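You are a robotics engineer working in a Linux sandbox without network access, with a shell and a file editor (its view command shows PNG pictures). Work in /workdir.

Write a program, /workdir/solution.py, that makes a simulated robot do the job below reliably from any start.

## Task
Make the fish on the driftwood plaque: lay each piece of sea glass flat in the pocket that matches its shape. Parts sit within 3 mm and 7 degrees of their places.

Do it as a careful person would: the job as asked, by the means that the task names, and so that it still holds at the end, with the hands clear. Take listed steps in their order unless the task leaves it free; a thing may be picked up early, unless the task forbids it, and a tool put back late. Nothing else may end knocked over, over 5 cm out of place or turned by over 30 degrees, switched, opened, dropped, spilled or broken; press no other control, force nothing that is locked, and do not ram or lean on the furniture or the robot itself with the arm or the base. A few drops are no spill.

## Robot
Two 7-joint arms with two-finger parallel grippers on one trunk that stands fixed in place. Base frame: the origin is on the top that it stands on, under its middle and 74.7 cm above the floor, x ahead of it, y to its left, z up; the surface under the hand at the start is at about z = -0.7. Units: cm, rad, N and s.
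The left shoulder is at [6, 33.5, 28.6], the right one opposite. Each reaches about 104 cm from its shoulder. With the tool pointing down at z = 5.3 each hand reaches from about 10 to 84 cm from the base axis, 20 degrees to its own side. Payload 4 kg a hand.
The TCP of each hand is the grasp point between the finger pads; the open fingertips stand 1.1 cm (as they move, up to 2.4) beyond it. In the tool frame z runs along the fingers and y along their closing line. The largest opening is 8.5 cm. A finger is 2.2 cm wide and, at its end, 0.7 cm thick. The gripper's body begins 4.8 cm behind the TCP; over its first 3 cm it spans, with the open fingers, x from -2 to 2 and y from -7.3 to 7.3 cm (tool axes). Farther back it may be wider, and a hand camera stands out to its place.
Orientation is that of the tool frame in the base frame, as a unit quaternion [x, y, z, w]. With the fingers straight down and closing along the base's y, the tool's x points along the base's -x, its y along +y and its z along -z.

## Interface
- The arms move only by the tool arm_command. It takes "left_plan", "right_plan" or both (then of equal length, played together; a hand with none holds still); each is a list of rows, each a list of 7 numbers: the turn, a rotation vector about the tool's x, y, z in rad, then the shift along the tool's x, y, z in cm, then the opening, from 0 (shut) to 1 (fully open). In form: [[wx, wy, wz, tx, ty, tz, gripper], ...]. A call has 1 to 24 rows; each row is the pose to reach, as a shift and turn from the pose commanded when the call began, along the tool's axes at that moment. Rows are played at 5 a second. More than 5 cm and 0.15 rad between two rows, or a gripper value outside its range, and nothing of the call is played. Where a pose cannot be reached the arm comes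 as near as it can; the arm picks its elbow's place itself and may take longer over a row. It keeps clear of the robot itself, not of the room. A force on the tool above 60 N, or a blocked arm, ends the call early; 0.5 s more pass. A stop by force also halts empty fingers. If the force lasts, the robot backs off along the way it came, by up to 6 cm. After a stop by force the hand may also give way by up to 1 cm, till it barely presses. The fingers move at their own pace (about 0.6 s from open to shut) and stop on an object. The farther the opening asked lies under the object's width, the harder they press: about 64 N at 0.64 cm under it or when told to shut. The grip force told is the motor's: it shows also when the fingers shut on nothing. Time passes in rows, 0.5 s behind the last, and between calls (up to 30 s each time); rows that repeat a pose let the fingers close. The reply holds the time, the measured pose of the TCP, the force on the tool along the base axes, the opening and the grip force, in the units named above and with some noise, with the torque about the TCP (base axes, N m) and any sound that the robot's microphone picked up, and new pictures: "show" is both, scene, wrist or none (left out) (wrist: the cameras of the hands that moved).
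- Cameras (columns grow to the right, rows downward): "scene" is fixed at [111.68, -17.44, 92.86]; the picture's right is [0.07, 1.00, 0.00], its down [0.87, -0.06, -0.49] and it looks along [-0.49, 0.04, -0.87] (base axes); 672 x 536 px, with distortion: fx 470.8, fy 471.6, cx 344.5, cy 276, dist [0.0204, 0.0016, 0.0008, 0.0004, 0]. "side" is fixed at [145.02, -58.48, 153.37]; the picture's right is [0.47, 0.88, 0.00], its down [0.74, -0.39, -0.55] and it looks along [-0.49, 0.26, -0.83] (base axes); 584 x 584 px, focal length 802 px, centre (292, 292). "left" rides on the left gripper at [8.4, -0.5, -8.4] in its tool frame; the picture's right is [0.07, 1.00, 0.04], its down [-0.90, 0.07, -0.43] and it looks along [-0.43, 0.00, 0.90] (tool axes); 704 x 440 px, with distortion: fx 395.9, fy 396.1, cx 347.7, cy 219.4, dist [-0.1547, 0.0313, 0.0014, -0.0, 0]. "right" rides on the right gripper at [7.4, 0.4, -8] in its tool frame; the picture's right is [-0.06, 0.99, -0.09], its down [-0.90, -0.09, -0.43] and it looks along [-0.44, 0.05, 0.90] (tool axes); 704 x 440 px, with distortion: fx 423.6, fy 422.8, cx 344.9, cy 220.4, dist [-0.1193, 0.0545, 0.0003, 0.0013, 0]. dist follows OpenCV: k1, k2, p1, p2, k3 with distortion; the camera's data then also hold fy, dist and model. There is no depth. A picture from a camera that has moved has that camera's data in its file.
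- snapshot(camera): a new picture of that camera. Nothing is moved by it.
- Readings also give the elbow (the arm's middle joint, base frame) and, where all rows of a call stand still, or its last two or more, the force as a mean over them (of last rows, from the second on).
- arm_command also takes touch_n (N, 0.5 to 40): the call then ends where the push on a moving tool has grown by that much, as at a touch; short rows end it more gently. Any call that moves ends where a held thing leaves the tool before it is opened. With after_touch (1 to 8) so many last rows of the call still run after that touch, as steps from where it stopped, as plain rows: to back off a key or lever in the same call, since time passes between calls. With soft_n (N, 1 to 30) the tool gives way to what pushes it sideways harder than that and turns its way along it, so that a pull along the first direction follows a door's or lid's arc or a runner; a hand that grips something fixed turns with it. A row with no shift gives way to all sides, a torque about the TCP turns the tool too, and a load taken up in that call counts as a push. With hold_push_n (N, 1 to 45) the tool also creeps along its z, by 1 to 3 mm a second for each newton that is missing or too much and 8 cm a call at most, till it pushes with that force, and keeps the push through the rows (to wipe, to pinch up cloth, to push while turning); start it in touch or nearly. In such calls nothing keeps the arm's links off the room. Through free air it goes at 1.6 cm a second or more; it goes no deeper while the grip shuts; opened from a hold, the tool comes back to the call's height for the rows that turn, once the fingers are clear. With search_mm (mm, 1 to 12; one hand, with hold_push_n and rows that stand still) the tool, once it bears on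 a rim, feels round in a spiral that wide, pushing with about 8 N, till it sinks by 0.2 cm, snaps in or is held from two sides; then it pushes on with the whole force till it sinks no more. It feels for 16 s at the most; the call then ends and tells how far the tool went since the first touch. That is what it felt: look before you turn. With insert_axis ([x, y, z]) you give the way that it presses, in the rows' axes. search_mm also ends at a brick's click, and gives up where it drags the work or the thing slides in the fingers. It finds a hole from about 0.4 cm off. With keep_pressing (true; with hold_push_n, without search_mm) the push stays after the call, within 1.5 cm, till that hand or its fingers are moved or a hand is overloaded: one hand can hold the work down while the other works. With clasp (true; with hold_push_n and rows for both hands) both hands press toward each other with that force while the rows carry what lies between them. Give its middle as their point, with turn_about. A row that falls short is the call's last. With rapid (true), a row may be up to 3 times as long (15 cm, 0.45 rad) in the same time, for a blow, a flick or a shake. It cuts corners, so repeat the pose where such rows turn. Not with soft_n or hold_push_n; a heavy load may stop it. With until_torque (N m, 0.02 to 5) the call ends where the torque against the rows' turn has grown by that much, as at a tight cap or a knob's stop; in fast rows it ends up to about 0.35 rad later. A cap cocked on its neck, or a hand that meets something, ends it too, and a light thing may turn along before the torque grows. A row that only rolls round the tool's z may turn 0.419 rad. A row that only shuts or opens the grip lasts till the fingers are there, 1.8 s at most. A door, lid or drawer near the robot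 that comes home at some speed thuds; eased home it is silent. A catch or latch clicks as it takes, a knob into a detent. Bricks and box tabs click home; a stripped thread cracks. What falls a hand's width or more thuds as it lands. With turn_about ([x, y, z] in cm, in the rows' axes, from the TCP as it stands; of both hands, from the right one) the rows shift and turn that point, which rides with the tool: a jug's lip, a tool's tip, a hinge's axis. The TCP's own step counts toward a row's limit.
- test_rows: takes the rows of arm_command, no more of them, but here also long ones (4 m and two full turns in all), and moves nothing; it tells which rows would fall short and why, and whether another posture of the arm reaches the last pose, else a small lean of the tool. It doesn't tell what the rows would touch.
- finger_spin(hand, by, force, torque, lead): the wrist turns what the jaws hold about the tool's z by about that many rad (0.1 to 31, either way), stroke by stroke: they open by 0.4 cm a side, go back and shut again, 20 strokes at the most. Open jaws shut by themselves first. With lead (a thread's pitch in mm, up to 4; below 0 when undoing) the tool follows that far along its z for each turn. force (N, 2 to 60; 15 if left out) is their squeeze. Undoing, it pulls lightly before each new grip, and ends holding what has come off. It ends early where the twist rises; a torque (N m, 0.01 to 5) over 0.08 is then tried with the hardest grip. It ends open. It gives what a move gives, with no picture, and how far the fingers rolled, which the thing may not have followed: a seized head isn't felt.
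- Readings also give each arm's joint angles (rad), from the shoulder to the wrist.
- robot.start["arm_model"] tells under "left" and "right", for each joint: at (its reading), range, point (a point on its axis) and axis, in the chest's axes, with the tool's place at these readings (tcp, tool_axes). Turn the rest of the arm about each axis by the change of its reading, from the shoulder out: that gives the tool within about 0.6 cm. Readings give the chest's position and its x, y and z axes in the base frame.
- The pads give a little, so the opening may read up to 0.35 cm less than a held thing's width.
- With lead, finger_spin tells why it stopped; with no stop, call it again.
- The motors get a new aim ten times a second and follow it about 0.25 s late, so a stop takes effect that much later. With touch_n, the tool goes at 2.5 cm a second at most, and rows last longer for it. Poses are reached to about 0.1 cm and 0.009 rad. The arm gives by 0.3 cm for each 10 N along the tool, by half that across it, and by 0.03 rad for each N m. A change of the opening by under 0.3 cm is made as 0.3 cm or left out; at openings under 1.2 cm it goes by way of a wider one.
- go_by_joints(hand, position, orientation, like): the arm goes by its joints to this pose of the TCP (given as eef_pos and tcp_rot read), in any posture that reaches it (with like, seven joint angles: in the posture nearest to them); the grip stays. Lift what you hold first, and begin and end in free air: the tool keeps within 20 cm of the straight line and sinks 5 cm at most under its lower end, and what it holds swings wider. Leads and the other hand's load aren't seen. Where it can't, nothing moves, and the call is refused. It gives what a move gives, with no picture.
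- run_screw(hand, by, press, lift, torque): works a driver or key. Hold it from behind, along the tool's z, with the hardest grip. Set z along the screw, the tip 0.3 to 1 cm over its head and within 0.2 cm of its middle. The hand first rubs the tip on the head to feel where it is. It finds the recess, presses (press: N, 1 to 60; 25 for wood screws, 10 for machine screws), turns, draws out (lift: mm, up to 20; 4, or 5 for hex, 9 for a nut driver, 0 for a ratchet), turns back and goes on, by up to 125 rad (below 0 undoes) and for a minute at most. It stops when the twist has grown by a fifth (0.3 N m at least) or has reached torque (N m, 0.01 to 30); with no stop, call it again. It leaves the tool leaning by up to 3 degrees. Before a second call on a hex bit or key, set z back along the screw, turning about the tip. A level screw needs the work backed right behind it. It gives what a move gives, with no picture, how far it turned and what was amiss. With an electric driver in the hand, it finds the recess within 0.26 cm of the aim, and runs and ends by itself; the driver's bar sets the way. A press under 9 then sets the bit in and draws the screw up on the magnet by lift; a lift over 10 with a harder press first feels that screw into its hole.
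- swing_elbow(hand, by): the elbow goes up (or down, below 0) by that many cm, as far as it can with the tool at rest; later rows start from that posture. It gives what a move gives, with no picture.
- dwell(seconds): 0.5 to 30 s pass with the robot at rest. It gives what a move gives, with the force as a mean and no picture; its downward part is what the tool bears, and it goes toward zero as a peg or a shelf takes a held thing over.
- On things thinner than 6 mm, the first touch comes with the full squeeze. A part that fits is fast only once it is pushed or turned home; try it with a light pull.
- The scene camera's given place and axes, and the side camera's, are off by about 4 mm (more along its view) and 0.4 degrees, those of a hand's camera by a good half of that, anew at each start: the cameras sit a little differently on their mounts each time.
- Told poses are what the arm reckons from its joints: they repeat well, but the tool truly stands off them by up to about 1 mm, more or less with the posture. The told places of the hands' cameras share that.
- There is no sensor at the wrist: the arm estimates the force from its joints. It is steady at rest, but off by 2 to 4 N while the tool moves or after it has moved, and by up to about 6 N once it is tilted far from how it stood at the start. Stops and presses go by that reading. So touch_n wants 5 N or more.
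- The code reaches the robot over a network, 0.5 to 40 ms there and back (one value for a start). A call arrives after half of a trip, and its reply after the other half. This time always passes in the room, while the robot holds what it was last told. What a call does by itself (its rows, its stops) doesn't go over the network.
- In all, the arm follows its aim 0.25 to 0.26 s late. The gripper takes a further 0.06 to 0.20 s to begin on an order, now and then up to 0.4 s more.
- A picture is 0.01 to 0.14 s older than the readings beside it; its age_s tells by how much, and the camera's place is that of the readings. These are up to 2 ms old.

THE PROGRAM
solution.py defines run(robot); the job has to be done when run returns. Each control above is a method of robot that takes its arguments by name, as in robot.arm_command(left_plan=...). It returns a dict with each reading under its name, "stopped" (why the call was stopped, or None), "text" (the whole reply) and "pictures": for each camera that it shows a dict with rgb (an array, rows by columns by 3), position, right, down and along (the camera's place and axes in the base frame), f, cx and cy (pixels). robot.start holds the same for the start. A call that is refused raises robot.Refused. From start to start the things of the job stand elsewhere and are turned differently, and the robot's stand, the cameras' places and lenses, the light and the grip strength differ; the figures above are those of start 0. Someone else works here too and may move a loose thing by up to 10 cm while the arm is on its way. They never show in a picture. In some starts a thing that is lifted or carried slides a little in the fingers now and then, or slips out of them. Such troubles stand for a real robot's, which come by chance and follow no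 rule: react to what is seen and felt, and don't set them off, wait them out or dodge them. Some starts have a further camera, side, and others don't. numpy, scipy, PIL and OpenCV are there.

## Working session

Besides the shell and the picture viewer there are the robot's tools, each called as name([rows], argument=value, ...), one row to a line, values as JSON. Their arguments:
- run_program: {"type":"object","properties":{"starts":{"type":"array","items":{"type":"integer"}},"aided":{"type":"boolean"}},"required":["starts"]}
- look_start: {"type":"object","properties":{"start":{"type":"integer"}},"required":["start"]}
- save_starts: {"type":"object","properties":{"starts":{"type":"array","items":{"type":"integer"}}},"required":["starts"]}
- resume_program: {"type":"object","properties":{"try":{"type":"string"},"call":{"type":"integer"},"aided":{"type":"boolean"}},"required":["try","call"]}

Start 0 reads:
t: 0.0
left_eef_pos: [43.73, 14.38, 25.73]
left_tcp_rot: [0.0, 1.0, 0.001, 0.0]
left_contact_force: [0.0, 0.0, 0.0]
left_ft_torque: [0.0, 0.0, 0.0]
left_finger_gap: 8.52
left_grip_force: 0.1
left_joint angles: [-0.023, 0.394, -0.677, 1.628, 0.262, 1.211, 2.431]
left_elbow: [21.79, 34.0, 67.59]
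right_eef_pos: [48.57, -34.17, 27.1]
right_tcp_rot: [0.001, 1.0, 0.001, 0.001]
right_contact_force: [0.0, 0.0, 0.0]
right_ft_torque: [0.0, 0.0, 0.0]
right_finger_gap: 8.52
right_grip_force: 0.0
right_joint angles: [-0.82, 0.806, -1.55, 1.573, 0.806, 1.552, 2.402]
right_elbow: [25.59, -55.71, 58.11]
chest position: [-0.0, -0.01, 28.57]
chest axes: [[1.0, 0.0, 0.0], [0.0, 1.0, 0.0], [0.0, 0.0, 1.0]]
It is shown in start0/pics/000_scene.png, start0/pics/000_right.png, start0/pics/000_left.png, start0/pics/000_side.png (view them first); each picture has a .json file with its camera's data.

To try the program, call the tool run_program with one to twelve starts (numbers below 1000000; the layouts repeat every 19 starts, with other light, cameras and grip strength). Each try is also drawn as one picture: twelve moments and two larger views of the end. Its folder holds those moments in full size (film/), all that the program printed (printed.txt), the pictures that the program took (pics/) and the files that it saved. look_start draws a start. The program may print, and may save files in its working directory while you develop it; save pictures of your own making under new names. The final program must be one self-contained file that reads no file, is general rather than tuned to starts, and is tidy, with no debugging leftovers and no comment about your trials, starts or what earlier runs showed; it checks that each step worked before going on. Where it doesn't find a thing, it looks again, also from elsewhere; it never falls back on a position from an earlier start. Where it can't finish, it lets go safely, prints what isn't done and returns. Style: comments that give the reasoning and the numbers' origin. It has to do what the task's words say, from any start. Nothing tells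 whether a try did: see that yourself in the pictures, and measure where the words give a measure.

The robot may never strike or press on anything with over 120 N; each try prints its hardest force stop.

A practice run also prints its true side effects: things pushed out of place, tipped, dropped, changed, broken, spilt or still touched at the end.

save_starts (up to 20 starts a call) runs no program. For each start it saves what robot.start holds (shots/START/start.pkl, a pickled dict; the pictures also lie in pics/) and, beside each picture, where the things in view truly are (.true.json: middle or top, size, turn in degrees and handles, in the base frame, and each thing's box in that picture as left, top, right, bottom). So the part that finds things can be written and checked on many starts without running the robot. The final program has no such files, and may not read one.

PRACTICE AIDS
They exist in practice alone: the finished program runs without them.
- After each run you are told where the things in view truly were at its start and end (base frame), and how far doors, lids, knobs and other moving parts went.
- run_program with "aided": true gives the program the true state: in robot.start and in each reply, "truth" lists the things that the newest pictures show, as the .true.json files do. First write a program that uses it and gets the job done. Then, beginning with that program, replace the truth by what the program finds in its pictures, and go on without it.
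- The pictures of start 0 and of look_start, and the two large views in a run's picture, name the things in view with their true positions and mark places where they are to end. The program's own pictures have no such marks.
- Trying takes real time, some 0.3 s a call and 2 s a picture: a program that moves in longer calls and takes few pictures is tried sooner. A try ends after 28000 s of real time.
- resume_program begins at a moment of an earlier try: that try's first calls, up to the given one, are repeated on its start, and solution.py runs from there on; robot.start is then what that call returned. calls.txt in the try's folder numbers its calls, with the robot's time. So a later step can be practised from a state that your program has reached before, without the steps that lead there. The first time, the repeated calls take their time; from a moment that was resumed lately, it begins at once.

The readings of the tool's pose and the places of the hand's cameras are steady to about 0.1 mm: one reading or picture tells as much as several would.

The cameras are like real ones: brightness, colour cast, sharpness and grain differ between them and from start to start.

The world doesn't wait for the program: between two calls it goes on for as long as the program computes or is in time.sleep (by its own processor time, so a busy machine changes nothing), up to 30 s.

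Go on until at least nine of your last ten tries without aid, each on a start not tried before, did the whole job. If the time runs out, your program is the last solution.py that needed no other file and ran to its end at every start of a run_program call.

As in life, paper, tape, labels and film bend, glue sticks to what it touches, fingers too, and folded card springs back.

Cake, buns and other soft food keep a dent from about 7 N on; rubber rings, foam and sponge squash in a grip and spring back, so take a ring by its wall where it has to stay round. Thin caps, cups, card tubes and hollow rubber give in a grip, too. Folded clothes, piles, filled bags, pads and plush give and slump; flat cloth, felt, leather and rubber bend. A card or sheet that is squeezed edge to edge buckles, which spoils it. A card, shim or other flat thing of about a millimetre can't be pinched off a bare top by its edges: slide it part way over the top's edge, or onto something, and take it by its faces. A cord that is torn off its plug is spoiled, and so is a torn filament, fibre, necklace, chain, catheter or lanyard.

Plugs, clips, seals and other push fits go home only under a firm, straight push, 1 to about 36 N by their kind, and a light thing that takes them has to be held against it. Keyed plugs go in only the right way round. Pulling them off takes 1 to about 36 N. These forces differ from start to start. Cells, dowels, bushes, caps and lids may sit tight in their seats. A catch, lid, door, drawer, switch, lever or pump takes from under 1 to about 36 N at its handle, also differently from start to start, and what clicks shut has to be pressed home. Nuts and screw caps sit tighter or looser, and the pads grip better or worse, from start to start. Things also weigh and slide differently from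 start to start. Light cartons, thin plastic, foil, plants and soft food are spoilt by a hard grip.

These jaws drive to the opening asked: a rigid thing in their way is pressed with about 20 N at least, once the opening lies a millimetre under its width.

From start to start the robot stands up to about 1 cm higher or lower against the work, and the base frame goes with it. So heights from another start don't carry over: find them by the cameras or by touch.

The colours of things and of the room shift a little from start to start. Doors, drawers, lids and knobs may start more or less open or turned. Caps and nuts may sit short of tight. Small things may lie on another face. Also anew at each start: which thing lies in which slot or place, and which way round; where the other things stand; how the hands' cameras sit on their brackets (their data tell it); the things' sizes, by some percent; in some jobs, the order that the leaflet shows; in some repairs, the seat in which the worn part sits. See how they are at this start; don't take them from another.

```bash
cd /workdir; ls -laR . | head -50; cat start0/pics/*.json; nproc; free -g; python3 -c "import cv2, scipy, numpy; print(cv2.__version__, scipy.__version__, numpy.__version__)"
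```

```text
.:
total 16
drwxr-xr-x  4 agent agent 4096 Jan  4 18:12 .
drwxr-xr-x 22 root  root  4096 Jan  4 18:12 ..
drwxr-xr-x  2 agent agent 4096 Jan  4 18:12 pics
drwxr-xr-x  3 agent agent 4096 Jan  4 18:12 start0

./pics:
total 8
drwxr-xr-x 2 agent agent 4096 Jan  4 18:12 .
drwxr-xr-x 4 agent agent 4096 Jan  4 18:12 ..

./start0:
total 12
drwxr-xr-x 3 agent agent 4096 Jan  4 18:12 .
drwxr-xr-x 4 agent agent 4096 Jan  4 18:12 ..
drwxr-xr-x 2 agent agent 4096 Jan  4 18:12 pics

./start0/pics:
total 1748
drwxr-xr-x 2 agent agent   4096 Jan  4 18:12 .
drwxr-xr-x 3 agent agent   4096 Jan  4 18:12 ..
-rw-r--r-- 1 agent agent    272 Jan  1  1970 000_left.json
-rw-r--r-- 1 agent agent 337455 Jan  1  1970 000_left.png
-rw-r--r-- 1 agent agent    272 Jan  1  1970 000_right.json
-rw-r--r-- 1 agent agent 422622 Jan  1  1970 000_right.png
-rw-r--r-- 1 agent agent    272 Jan  1  1970 000_scene.json
-rw-r--r-- 1 agent agent 532201 Jan  1  1970 000_scene.png
-rw-r--r-- 1 agent agent    197 Jan  1  1970 000_side.json
-rw-r--r-- 1 agent agent 465527 Jan  1  1970 000_side.png
{"position": [35.35, 13.9, 34.03], "right": [-0.0655, 0.9973, -0.0338], "down": [0.9013, 0.0736, 0.4269], "along": [0.4282, -0.0026, -0.9037], "f": 395.9, "cx": 347.7, "cy": 219.4, "fy": 396.1, "dist": [-0.1547, 0.0313, 0.0014, -0.0, 0], "model": "radial", "age_s": 0.047}{"position": [41.29, -33.79, 35.22], "right": [0.0612, 0.9941, 0.0895], "down": [0.895, -0.0943, 0.436], "along": [0.4419, 0.0534, -0.8954], "f": 423.6, "cx": 344.9, "cy": 220.4, "fy": 422.8, "dist": [-0.1193, 0.0545, 0.0003, 0.0013, 0], "model": "radial", "age_s": 0.033}{"position": [111.68, -17.44, 92.86], "right": [0.0735, 0.9973, 0.0], "down": [0.867, -0.0639, -0.4943], "along": [-0.4929, 0.0363, -0.8693], "f": 470.8, "cx": 344.5, "cy": 276.0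, "fy": 471.6, "dist": [0.0204, 0.0016, 0.0008, 0.0004, 0], "model": "radial", "age_s": 0.061}{"position": [145.02, -58.48, 153.37], "right": [0.4687, 0.8834, 0.0], "down": [0.7357, -0.3903, -0.5535], "along": [-0.4889, 0.2594, -0.8329], "f": 802.3, "cx": 292.0, "cy": 292.0, "age_s": 0.114}2
               total        used        free      shared  buff/cache   available
Mem:               3           0           3           0           0           3
Swap:              0           0           0
4.12.0 1.16.1 2.3.5
```

View /workdir/start0/pics/000_scene.png

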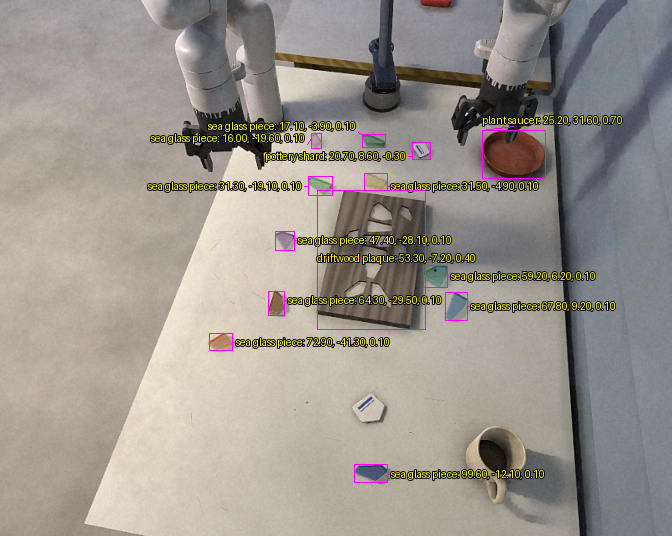

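View /workdir/start0/pics/000_right.png

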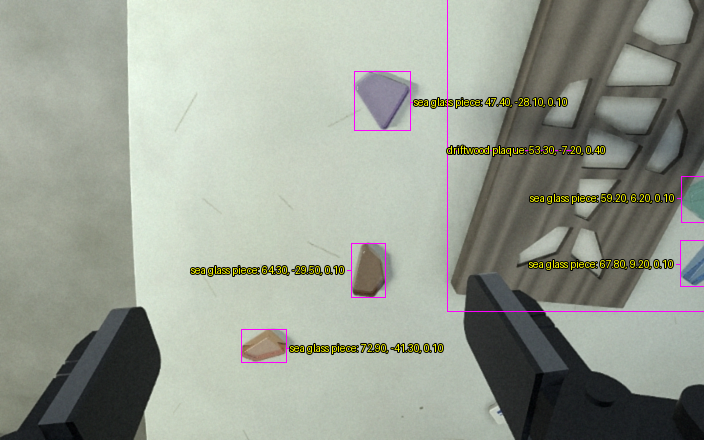

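View /workdir/start0/pics/000_left.png

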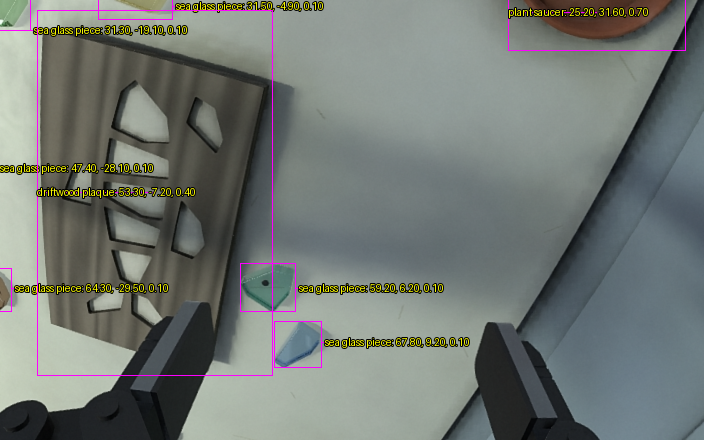

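View /workdir/start0/pics/000_side.png

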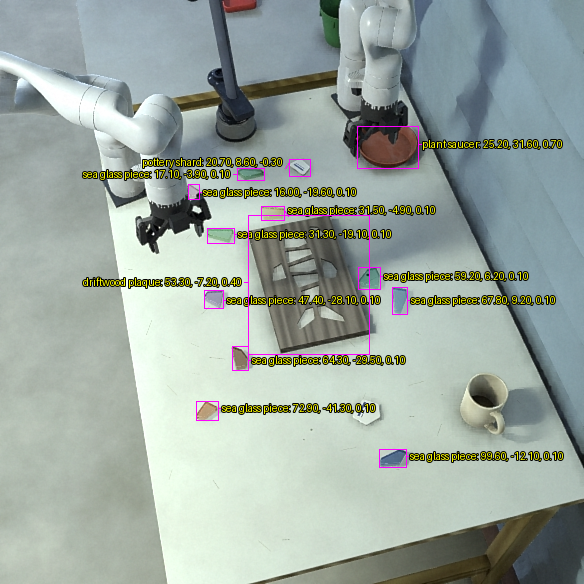

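save_starts(starts=[0,1,2,3,4,5,6,7,8,9,10,11,12,13,14,15,16,17,18,19])

```text
shots/0: start.pkl, pics/000_scene.true.json, pics/000_right.true.json, pics/000_left.true.json, pics/000_side.true.json
shots/1: start.pkl, pics/000_scene.true.json, pics/000_right.true.json, pics/000_left.true.json, pics/000_side.true.json
shots/2: start.pkl, pics/000_scene.true.json, pics/000_right.true.json, pics/000_left.true.json, pics/000_side.true.json
shots/3: start.pkl, pics/000_scene.true.json, pics/000_right.true.json, pics/000_left.true.json, pics/000_side.true.json
shots/4: start.pkl, pics/000_scene.true.json, pics/000_right.true.json, pics/000_left.true.json, pics/000_side.true.json
shots/5: start.pkl, pics/000_scene.true.json, pics/000_right.true.json, pics/000_left.true.json, pics/000_side.true.json
shots/6: start.pkl, pics/000_scene.true.json, pics/000_right.true.json, pics/000_left.true.json, pics/000_side.true.json
shots/7: start.pkl, pics/000_scene.true.json, pics/000_right.true.json, pics/000_left.true.json, pics/000_side.true.json
shots/8: start.pkl, pics/000_scene.true.json, pics/000_right.true.json, pics/000_left.true.json, pics/000_side.true.json
shots/9: start.pkl, pics/000_scene.true.json, pics/000_right.true.json, pics/000_left.true.json, pics/000_side.true.json
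shots/10: start.pkl, pics/000_scene.true.json, pics/000_right.true.json, pics/000_left.true.json, pics/000_side.true.json
shots/11: start.pkl, pics/000_scene.true.json, pics/000_right.true.json, pics/000_left.true.json, pics/000_side.true.json
shots/12: start.pkl, pics/000_scene.true.json, pics/000_right.true.json, pics/000_left.true.json, pics/000_side.true.json
shots/13: start.pkl, pics/000_scene.true.json, pics/000_right.true.json, pics/000_left.true.json, pics/000_side.true.json
shots/14: start.pkl, pics/000_scene.true.json, pics/000_right.true.json, pics/000_left.true.json, pics/000_side.true.json
shots/15: start.pkl, pics/000_scene.true.json, pics/000_right.true.json, pics/000_left.true.json, pics/000_side.true.json
shots/16: start.pkl, pics/000_scene.true.json, pics/000_right.true.json, pics/000_left.true.json, pics/000_side.true.json
shots/17: start.pkl, pics/000_scene.true.json, pics/000_right.true.json, pics/000_left.true.json, pics/000_side.true.json
shots/18: start.pkl, pics/000_scene.true.json, pics/000_right.true.json, pics/000_left.true.json, pics/000_side.true.json
shots/19: start.pkl, pics/000_scene.true.json, pics/000_right.true.json, pics/000_left.true.json, pics/000_side.true.json
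```

```bash
cd /workdir; ls -R shots/0; cat shots/0/pics/000_scene.true.json; echo; python3 -c "
import pickle
d=pickle.load(open('shots/0/start.pkl','rb'))
for k,v in d.items():
    if k=='pictures':
        for c,p in v.items(): print(c,{a:(b if a!='rgb' else b.shape) for a,b in p.items()})
    else: print(k,repr(v))
"
```

```text
shots/0:
pics
start.pkl

shots/0/pics:
000_left.json
000_left.png
000_left.true.json
000_right.json
000_right.png
000_right.true.json
000_scene.json
000_scene.png
000_scene.true.json
000_side.json
000_side.png
000_side.true.json
{"time_s": 0.0, "things": [{"name": "sea glass piece", "centre": [59.2, 6.2, 0.1], "size": [5.0, 5.3, 1.5], "yaw": 65.0, "tilt": 0, "foot_top_z": [-0.7, 0.8], "box": [423, 265, 447, 287]}, {"name": "sea glass piece", "centre": [31.3, -19.1, 0.1], "size": [3.4, 6.2, 1.5], "yaw": 139.0, "tilt": 0, "foot_top_z": [-0.7, 0.8], "box": [308, 176, 332, 195]}, {"name": "sea glass piece", "centre": [67.8, 9.2, 0.1], "size": [3.4, 6.3, 1.5], "yaw": 54.0, "tilt": 0, "foot_top_z": [-0.7, 0.8], "box": [445, 292, 467, 320]}, {"name": "sea glass piece", "centre": [31.5, -4.9, 0.1], "size": [3.5, 5.7, 1.5], "yaw": -27.0, "tilt": 0, "foot_top_z": [-0.7, 0.8], "box": [364, 173, 387, 190]}, {"name": "sea glass piece", "centre": [47.4, -28.1, 0.1], "size": [4.3, 4.0, 1.5], "yaw": -131.0, "tilt": 0, "foot_top_z": [-0.7, 0.8], "box": [275, 231, 294, 250]}, {"name": "sea glass piece", "centre": [17.1, -3.9, 0.1], "size": [5.1, 4.9, 1.5], "yaw": 16.0, "tilt": 0, "foot_top_z": [-0.7, 0.8], "box": [362, 134, 385, 147]}, {"name": "sea glass piece", "centre": [99.6, -12.1, 0.1], "size": [4.6, 4.4, 1.5], "yaw": -51.0, "tilt": 0, "foot_top_z": [-0.7, 0.8], "box": [354, 464, 387, 482]}, {"name": "sea glass piece", "centre": [64.3, -29.5, 0.1], "size":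 [5.5, 3.1, 1.5], "yaw": -10.0, "tilt": 0, "foot_top_z": [-0.7, 0.8], "box": [268, 291, 284, 315]}, {"name": "sea glass piece", "centre": [72.9, -41.3, 0.1], "size": [4.2, 3.0, 1.5], "yaw": 121.0, "tilt": 0, "foot_top_z": [-0.7, 0.8], "box": [209, 333, 232, 350]}, {"name": "sea glass piece", "centre": [16.0, -19.6, 0.1], "size": [3.8, 3.2, 1.5], "yaw": 145.0, "tilt": 0, "foot_top_z": [-0.7, 0.8], "box": [311, 133, 321, 148]}, {"name": "driftwood plaque", "centre": [53.3, -7.2, 0.4], "size": [33.6, 20.2, 2.1], "yaw": -14.0, "tilt": 0, "foot_top_z": [-0.7, 1.5], "box": [317, 190, 425, 329]}, {"name": "pottery shard", "centre": [20.7, 8.6, -0.3], "size": [5.2, 3.8, 0.7], "yaw": 19.0, "tilt": 0, "foot_top_z": [-0.7, 0.0], "box": [412, 142, 430, 159]}, {"name": "plant saucer", "centre": [25.2, 31.6, 0.7], "size": [16.0, 16.0, 2.7], "yaw": -2.0, "tilt": 0, "foot_top_z": [-0.7, 2.1], "box": [482, 130, 545, 178]}]}
stopped None
text 't: 0.0\nleft_eef_pos: [43.73, 14.38, 25.73]\nleft_tcp_rot: [0.0, 1.0, 0.001, 0.0]\nleft_contact_force: [0.0, 0.0, 0.0]\nleft_ft_torque: [0.0, 0.0, 0.0]\nleft_finger_gap: 8.52\nleft_grip_force: 0.1\nleft_joint angles: [-0.023, 0.394, -0.677, 1.628, 0.262, 1.211, 2.431]\nleft_elbow: [21.79, 34.0, 67.59]\nright_eef_pos: [48.57, -34.17, 27.1]\nright_tcp_rot: [0.001, 1.0, 0.001, 0.001]\nright_contact_force: [0.0, 0.0, 0.0]\nright_ft_torque: [0.0, 0.0, 0.0]\nright_finger_gap: 8.52\nright_grip_force: 0.0\nright_joint angles: [-0.82, 0.806, -1.55, 1.573, 0.806, 1.552, 2.402]\nright_elbow: [25.59, -55.71, 58.11]\nchest position: [-0.0, -0.01, 28.57]\nchest axes: [[1.0, 0.0, 0.0], [0.0, 1.0, 0.0], [0.0, 0.0, 1.0]]'
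t 0.0
left_eef_pos [43.73, 14.38, 25.73]
left_tcp_rot [0.0, 1.0, 0.001, 0.0]
left_contact_force [0.0, 0.0, 0.0]
left_ft_torque [0.0, 0.0, 0.0]
left_finger_gap 8.52
left_grip_force 0.1
left_joint angles [-0.023, 0.394, -0.677, 1.628, 0.262, 1.211, 2.431]
left_elbow [21.79, 34.0, 67.59]
right_eef_pos [48.57, -34.17, 27.1]
right_tcp_rot [0.001, 1.0, 0.001, 0.001]
right_contact_force [0.0, 0.0, 0.0]
right_ft_torque [0.0, 0.0, 0.0]
right_finger_gap 8.52
right_grip_force 0.0
right_joint angles [-0.82, 0.806, -1.55, 1.573, 0.806, 1.552, 2.402]
right_elbow [25.59, -55.71, 58.11]
chest position [-0.0, -0.01, 28.57]
chest axes [[1.0, 0.0, 0.0], [0.0, 1.0, 0.0], [0.0, 0.0, 1.0]]
scene {'position': array([111.68, -17.44,  92.86]), 'right': array([0.0735, 0.9973, 0.    ]), 'down': array([ 0.867 , -0.0639, -0.4943]), 'along': array([-0.4929,  0.0363, -0.8693]), 'f': 470.8, 'cx': 344.5, 'cy': 276.0, 'fy': 471.6, 'dist': array([0.0204, 0.0016, 0.0008, 0.0004, 0.    ]), 'model': 'radial', 'age_s': 0.061, 'rgb': (536, 672, 3)}
right {'position': array([ 41.29, -33.79,  35.22]), 'right': array([0.0612, 0.9941, 0.0895]), 'down': array([ 0.895 , -0.0943,  0.436 ]), 'along': array([ 0.4419,  0.0534, -0.8954]), 'f': 423.6, 'cx': 344.9, 'cy': 220.4, 'fy': 422.8, 'dist': array([-0.1193,  0.0545,  0.0003,  0.0013,  0.    ]), 'model': 'radial', 'age_s': 0.033, 'rgb': (440, 704, 3)}
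left {'position': array([35.35, 13.9 , 34.03]), 'right': array([-0.0655,  0.9973, -0.0338]), 'down': array([0.9013, 0.0736, 0.4269]), 'along': array([ 0.4282, -0.0026, -0.9037]), 'f': 395.9, 'cx': 347.7, 'cy': 219.4, 'fy': 396.1, 'dist': array([-0.1547,  0.0313,  0.0014, -0.    ,  0.    ]), 'model': 'radial', 'age_s': 0.047, 'rgb': (440, 704, 3)}
side {'position': array([145.02, -58.48, 153.37]), 'right': array([0.4687, 0.8834, 0.    ]), 'down': array([ 0.7357, -0.3903, -0.5535]), 'along': array([-0.4889,  0.2594, -0.8329]), 'f': 802.3, 'cx': 292.0, 'cy': 292.0, 'age_s': 0.114, 'rgb': (584, 584, 3)}
arm_model {'left': {'at': [-0.02286, 0.3941, -0.67771, 1.62839, 0.26145, 1.21126, 2.43124], 'range': [[-3.05433, 3.05433], [-2.19911, 2.19911], [-3.05433, 3.05433], [0.03491, 2.53073], [-3.05433, 3.05433], [-2.04204, 2.04204], [-3.05433, 3.05433]], 'point': [[6.0, 33.0, -12.83], [5.99, 33.54, 0.0], [14.05, 34.36, 19.43], [21.77, 34.04, 39.01], [36.21, 20.82, 31.83], [43.72, 14.35, 28.1], [43.72, 14.35, 11.35]], 'axis': [[0.0, 0.0, -1.0], [-0.0229, 0.9997, 0.0], [0.3839, 0.0088, 0.9233], [0.561, 0.792, -0.2408], [0.7101, -0.6099, -0.3519], [0.6519, 0.7583, 0.0012], [0.0007, 0.001, -1.0]], 'slides': [False, False, False, False, False, False, False], 'tcp': [43.73, 14.37, -2.85], 'tool_axes': [[-1.0, -0.0002, -0.0007], [-0.0002, 1.0, 0.001], [0.0007, 0.001, -1.0]]}, 'right': {'at': [-0.82013, 0.80721, -1.54915, 1.57324, 0.80687, 1.55177, 2.4021], 'range': [[-3.05433, 3.05433], [-2.19911, 2.19911], [-3.05433, 3.05433], [0.03491, 2.53073], [-3.05433, 3.05433], [-2.04204, 2.04204], [-3.05433, 3.05433]], 'point': [[6.0, -33.0, -12.83], [5.61, -33.37, 0.0], [15.51, -44.91, 14.55], [25.58, -55.7, 29.56], [40.72, -41.35, 29.66], [48.54, -34.22, 29.48], [48.55, -34.18, 12.73]], 'axis':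 [[0.0, 0.0, 1.0], [0.7313, 0.6821, 0.0], [-0.4927, 0.5282, -0.6915], [-0.4558, 0.5203, 0.7222], [-0.7401, -0.6723, 0.0173], [-0.6724, 0.7402, 0.0003], [-0.001, -0.0013, 1.0]], 'slides': [False, False, False, False, False, False, False], 'tcp': [48.56, -34.16, -1.47], 'tool_axes': [[-1.0, 0.002, -0.001], [0.002, 1.0, 0.0013], [0.001, 0.0013, -1.0]]}}
```

```bash
cd /workdir; mkdir -p v; python3 -c "
import pickle,cv2,numpy as np
ims=[]
for s in range(20):
    d=pickle.load(open(f'shots/{s}/start.pkl','rb'))
    print(s,{c:(p['rgb'].shape[:2],round(p['f']),np.round(p['position']).tolist()) for c,p in d['pictures'].items()},d['left_eef_pos'],d['right_eef_pos'])
    im=cv2.resize(d['pictures']['scene']['rgb'][...,::-1],(672,536));cv2.putText(im,str(s),(10,30),0,1,(0,0,255),2);ims.append(im)
ims+= [ims[0]*0]*4
for k in range(4):
    a=ims[6*k:6*k+6]
    cv2.imwrite(f'v/sc{k}.png',np.vstack([np.hstack(a[:3]),np.hstack(a[3:])]))
"
```

```text
0 {'scene': ((536, 672), 471, [112.0, -17.0, 93.0]), 'right': ((440, 704), 424, [41.0, -34.0, 35.0]), 'left': ((440, 704), 396, [35.0, 14.0, 34.0]), 'side': ((584, 584), 802, [145.0, -58.0, 153.0])} [43.73, 14.38, 25.73] [48.57, -34.17, 27.1]
1 {'scene': ((536, 672), 719, [44.0, -82.0, 102.0]), 'right': ((440, 704), 431, [29.0, -2.0, 39.0]), 'left': ((440, 704), 444, [39.0, 39.0, 34.0]), 'side': ((584, 584), 802, [37.0, 135.0, 138.0])} [47.15, 38.74, 25.82] [37.6, -1.95, 29.87]
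2 {'scene': ((536, 672), 571, [62.0, -58.0, 73.0]), 'right': ((440, 704), 442, [29.0, -5.0, 40.0]), 'left': ((440, 704), 434, [35.0, 34.0, 35.0]), 'side': ((584, 584), 802, [48.0, -118.0, 129.0])} [42.28, 34.22, 26.15] [37.23, -5.33, 32.17]
3 {'scene': ((536, 672), 604, [-4.0, 36.0, 93.0]), 'right': ((440, 704), 360, [35.0, -16.0, 42.0]), 'left': ((440, 704), 432, [41.0, 25.0, 35.0]), 'side': ((584, 584), 802, [41.0, -94.0, 114.0])} [48.37, 24.76, 26.35] [43.1, -16.02, 32.84]
4 {'scene': ((536, 672), 474, [0.0, -63.0, 98.0]), 'right': ((440, 704), 362, [37.0, -31.0, 40.0]), 'left': ((440, 704), 407, [37.0, 10.0, 37.0]), 'side': ((584, 584), 802, [21.0, -111.0, 159.0])} [44.75, 10.5, 28.39] [44.44, -31.35, 31.19]
5 {'scene': ((536, 672), 521, [35.0, 81.0, 76.0]), 'right': ((440, 704), 368, [46.0, -37.0, 33.0]), 'left': ((440, 704), 372, [37.0, 10.0, 38.0]), 'side': ((584, 584), 506, [28.0, -68.0, 76.0])} [44.91, 10.0, 30.04] [54.6, -36.67, 24.54]
6 {'scene': ((536, 672), 564, [68.0, -47.0, 100.0]), 'right': ((440, 704), 450, [35.0, -62.0, 37.0]), 'left': ((440, 704), 370, [29.0, -4.0, 34.0]), 'side': ((584, 584), 562, [-60.0, -27.0, 127.0])} [37.41, -4.34, 25.44] [43.32, -61.54, 28.94]
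7 {'scene': ((536, 672), 554, [39.0, -73.0, 62.0]), 'right': ((440, 704), 465, [36.0, -15.0, 40.0]), 'left': ((440, 704), 408, [38.0, 28.0, 36.0]), 'side': ((584, 584), 521, [22.0, 79.0, 62.0])} [46.5, 28.08, 27.05] [43.67, -14.41, 31.34]
8 {'scene': ((536, 672), 468, [28.0, -92.0, 74.0]), 'right': ((440, 704), 394, [34.0, -20.0, 42.0]), 'left': ((440, 704), 432, [35.0, 17.0, 42.0]), 'side': ((584, 584), 802, [-74.0, -106.0, 117.0])} [42.75, 16.94, 33.85] [41.39, -20.12, 33.33]
9 {'scene': ((536, 672), 512, [31.0, -74.0, 71.0]), 'right': ((440, 704), 386, [30.0, -6.0, 41.0]), 'left': ((440, 704), 385, [45.0, 32.0, 32.0]), 'side': ((584, 584), 802, [38.0, -134.0, 115.0])} [52.36, 32.12, 23.78] [37.18, -5.94, 32.32]
10 {'scene': ((536, 672), 552, [65.0, 32.0, 88.0]), 'right': ((440, 704), 423, [41.0, -48.0, 43.0]), 'left': ((440, 704), 410, [30.0, -2.0, 34.0]), 'side': ((584, 584), 802, [-83.0, -58.0, 140.0])} [37.55, -2.37, 25.87] [48.66, -47.74, 34.3]
11 {'scene': ((536, 672), 544, [31.0, 70.0, 63.0]), 'right': ((440, 704), 435, [42.0, -33.0, 34.0]), 'left': ((440, 704), 415, [29.0, 7.0, 41.0]), 'side': ((584, 584), 802, [27.0, -118.0, 80.0])} [36.83, 7.1, 32.44] [49.25, -32.37, 25.59]
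12 {'scene': ((536, 672), 558, [51.0, -72.0, 80.0]), 'right': ((440, 704), 424, [34.0, -20.0, 42.0]), 'left': ((440, 704), 392, [42.0, 21.0, 39.0]), 'side': ((584, 584), 802, [27.0, -126.0, 138.0])} [49.98, 21.57, 31.0] [41.56, -19.68, 33.73]
13 {'scene': ((536, 672), 569, [39.0, -59.0, 83.0]), 'right': ((440, 704), 419, [29.0, 3.0, 40.0]), 'left': ((440, 704), 453, [35.0, 45.0, 37.0]), 'side': ((584, 584), 592, [76.0, 70.0, 83.0])} [42.35, 44.59, 28.66] [37.49, 2.89, 32.01]
14 {'scene': ((536, 672), 623, [-35.0, -50.0, 83.0]), 'right': ((440, 704), 411, [35.0, -17.0, 41.0]), 'left': ((440, 704), 381, [42.0, 23.0, 39.0]), 'side': ((584, 584), 706, [-10.0, 84.0, 107.0])} [49.46, 22.64, 31.02] [42.89, -16.59, 32.63]
15 {'scene': ((536, 672), 719, [-32.0, -84.0, 154.0]), 'right': ((440, 704), 447, [37.0, -9.0, 36.0]), 'left': ((440, 704), 450, [37.0, 31.0, 34.0]), 'side': ((584, 584), 702, [55.0, -46.0, 94.0])} [44.77, 30.8, 25.91] [44.93, -9.82, 28.34]
16 {'scene': ((536, 672), 588, [34.0, -91.0, 60.0]), 'right': ((440, 704), 432, [42.0, -23.0, 34.0]), 'left': ((440, 704), 412, [35.0, 19.0, 40.0]), 'side': ((584, 584), 802, [72.0, 91.0, 77.0])} [42.21, 18.17, 31.84] [49.19, -23.06, 25.11]
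17 {'scene': ((536, 672), 590, [41.0, -89.0, 67.0]), 'right': ((440, 704), 382, [30.0, 1.0, 35.0]), 'left': ((440, 704), 441, [44.0, 45.0, 40.0]), 'side': ((584, 584), 475, [10.0, 84.0, 67.0])} [51.24, 44.51, 32.28] [37.64, 1.37, 26.2]
18 {'scene': ((536, 672), 582, [42.0, -84.0, 61.0]), 'right': ((440, 704), 433, [44.0, -31.0, 33.0]), 'left': ((440, 704), 428, [45.0, 15.0, 32.0]), 'side': ((584, 584), 701, [45.0, 106.0, 78.0])} [52.28, 14.84, 23.68] [51.54, -30.73, 24.68]
19 {'scene': ((536, 672), 555, [74.0, -93.0, 62.0]), 'right': ((440, 704), 389, [41.0, -26.0, 40.0]), 'left': ((440, 704), 433, [37.0, 10.0, 37.0]), 'side': ((584, 584), 593, [137.0, -27.0, 62.0])} [44.71, 10.78, 28.38] [48.07, -25.37, 31.74]
```

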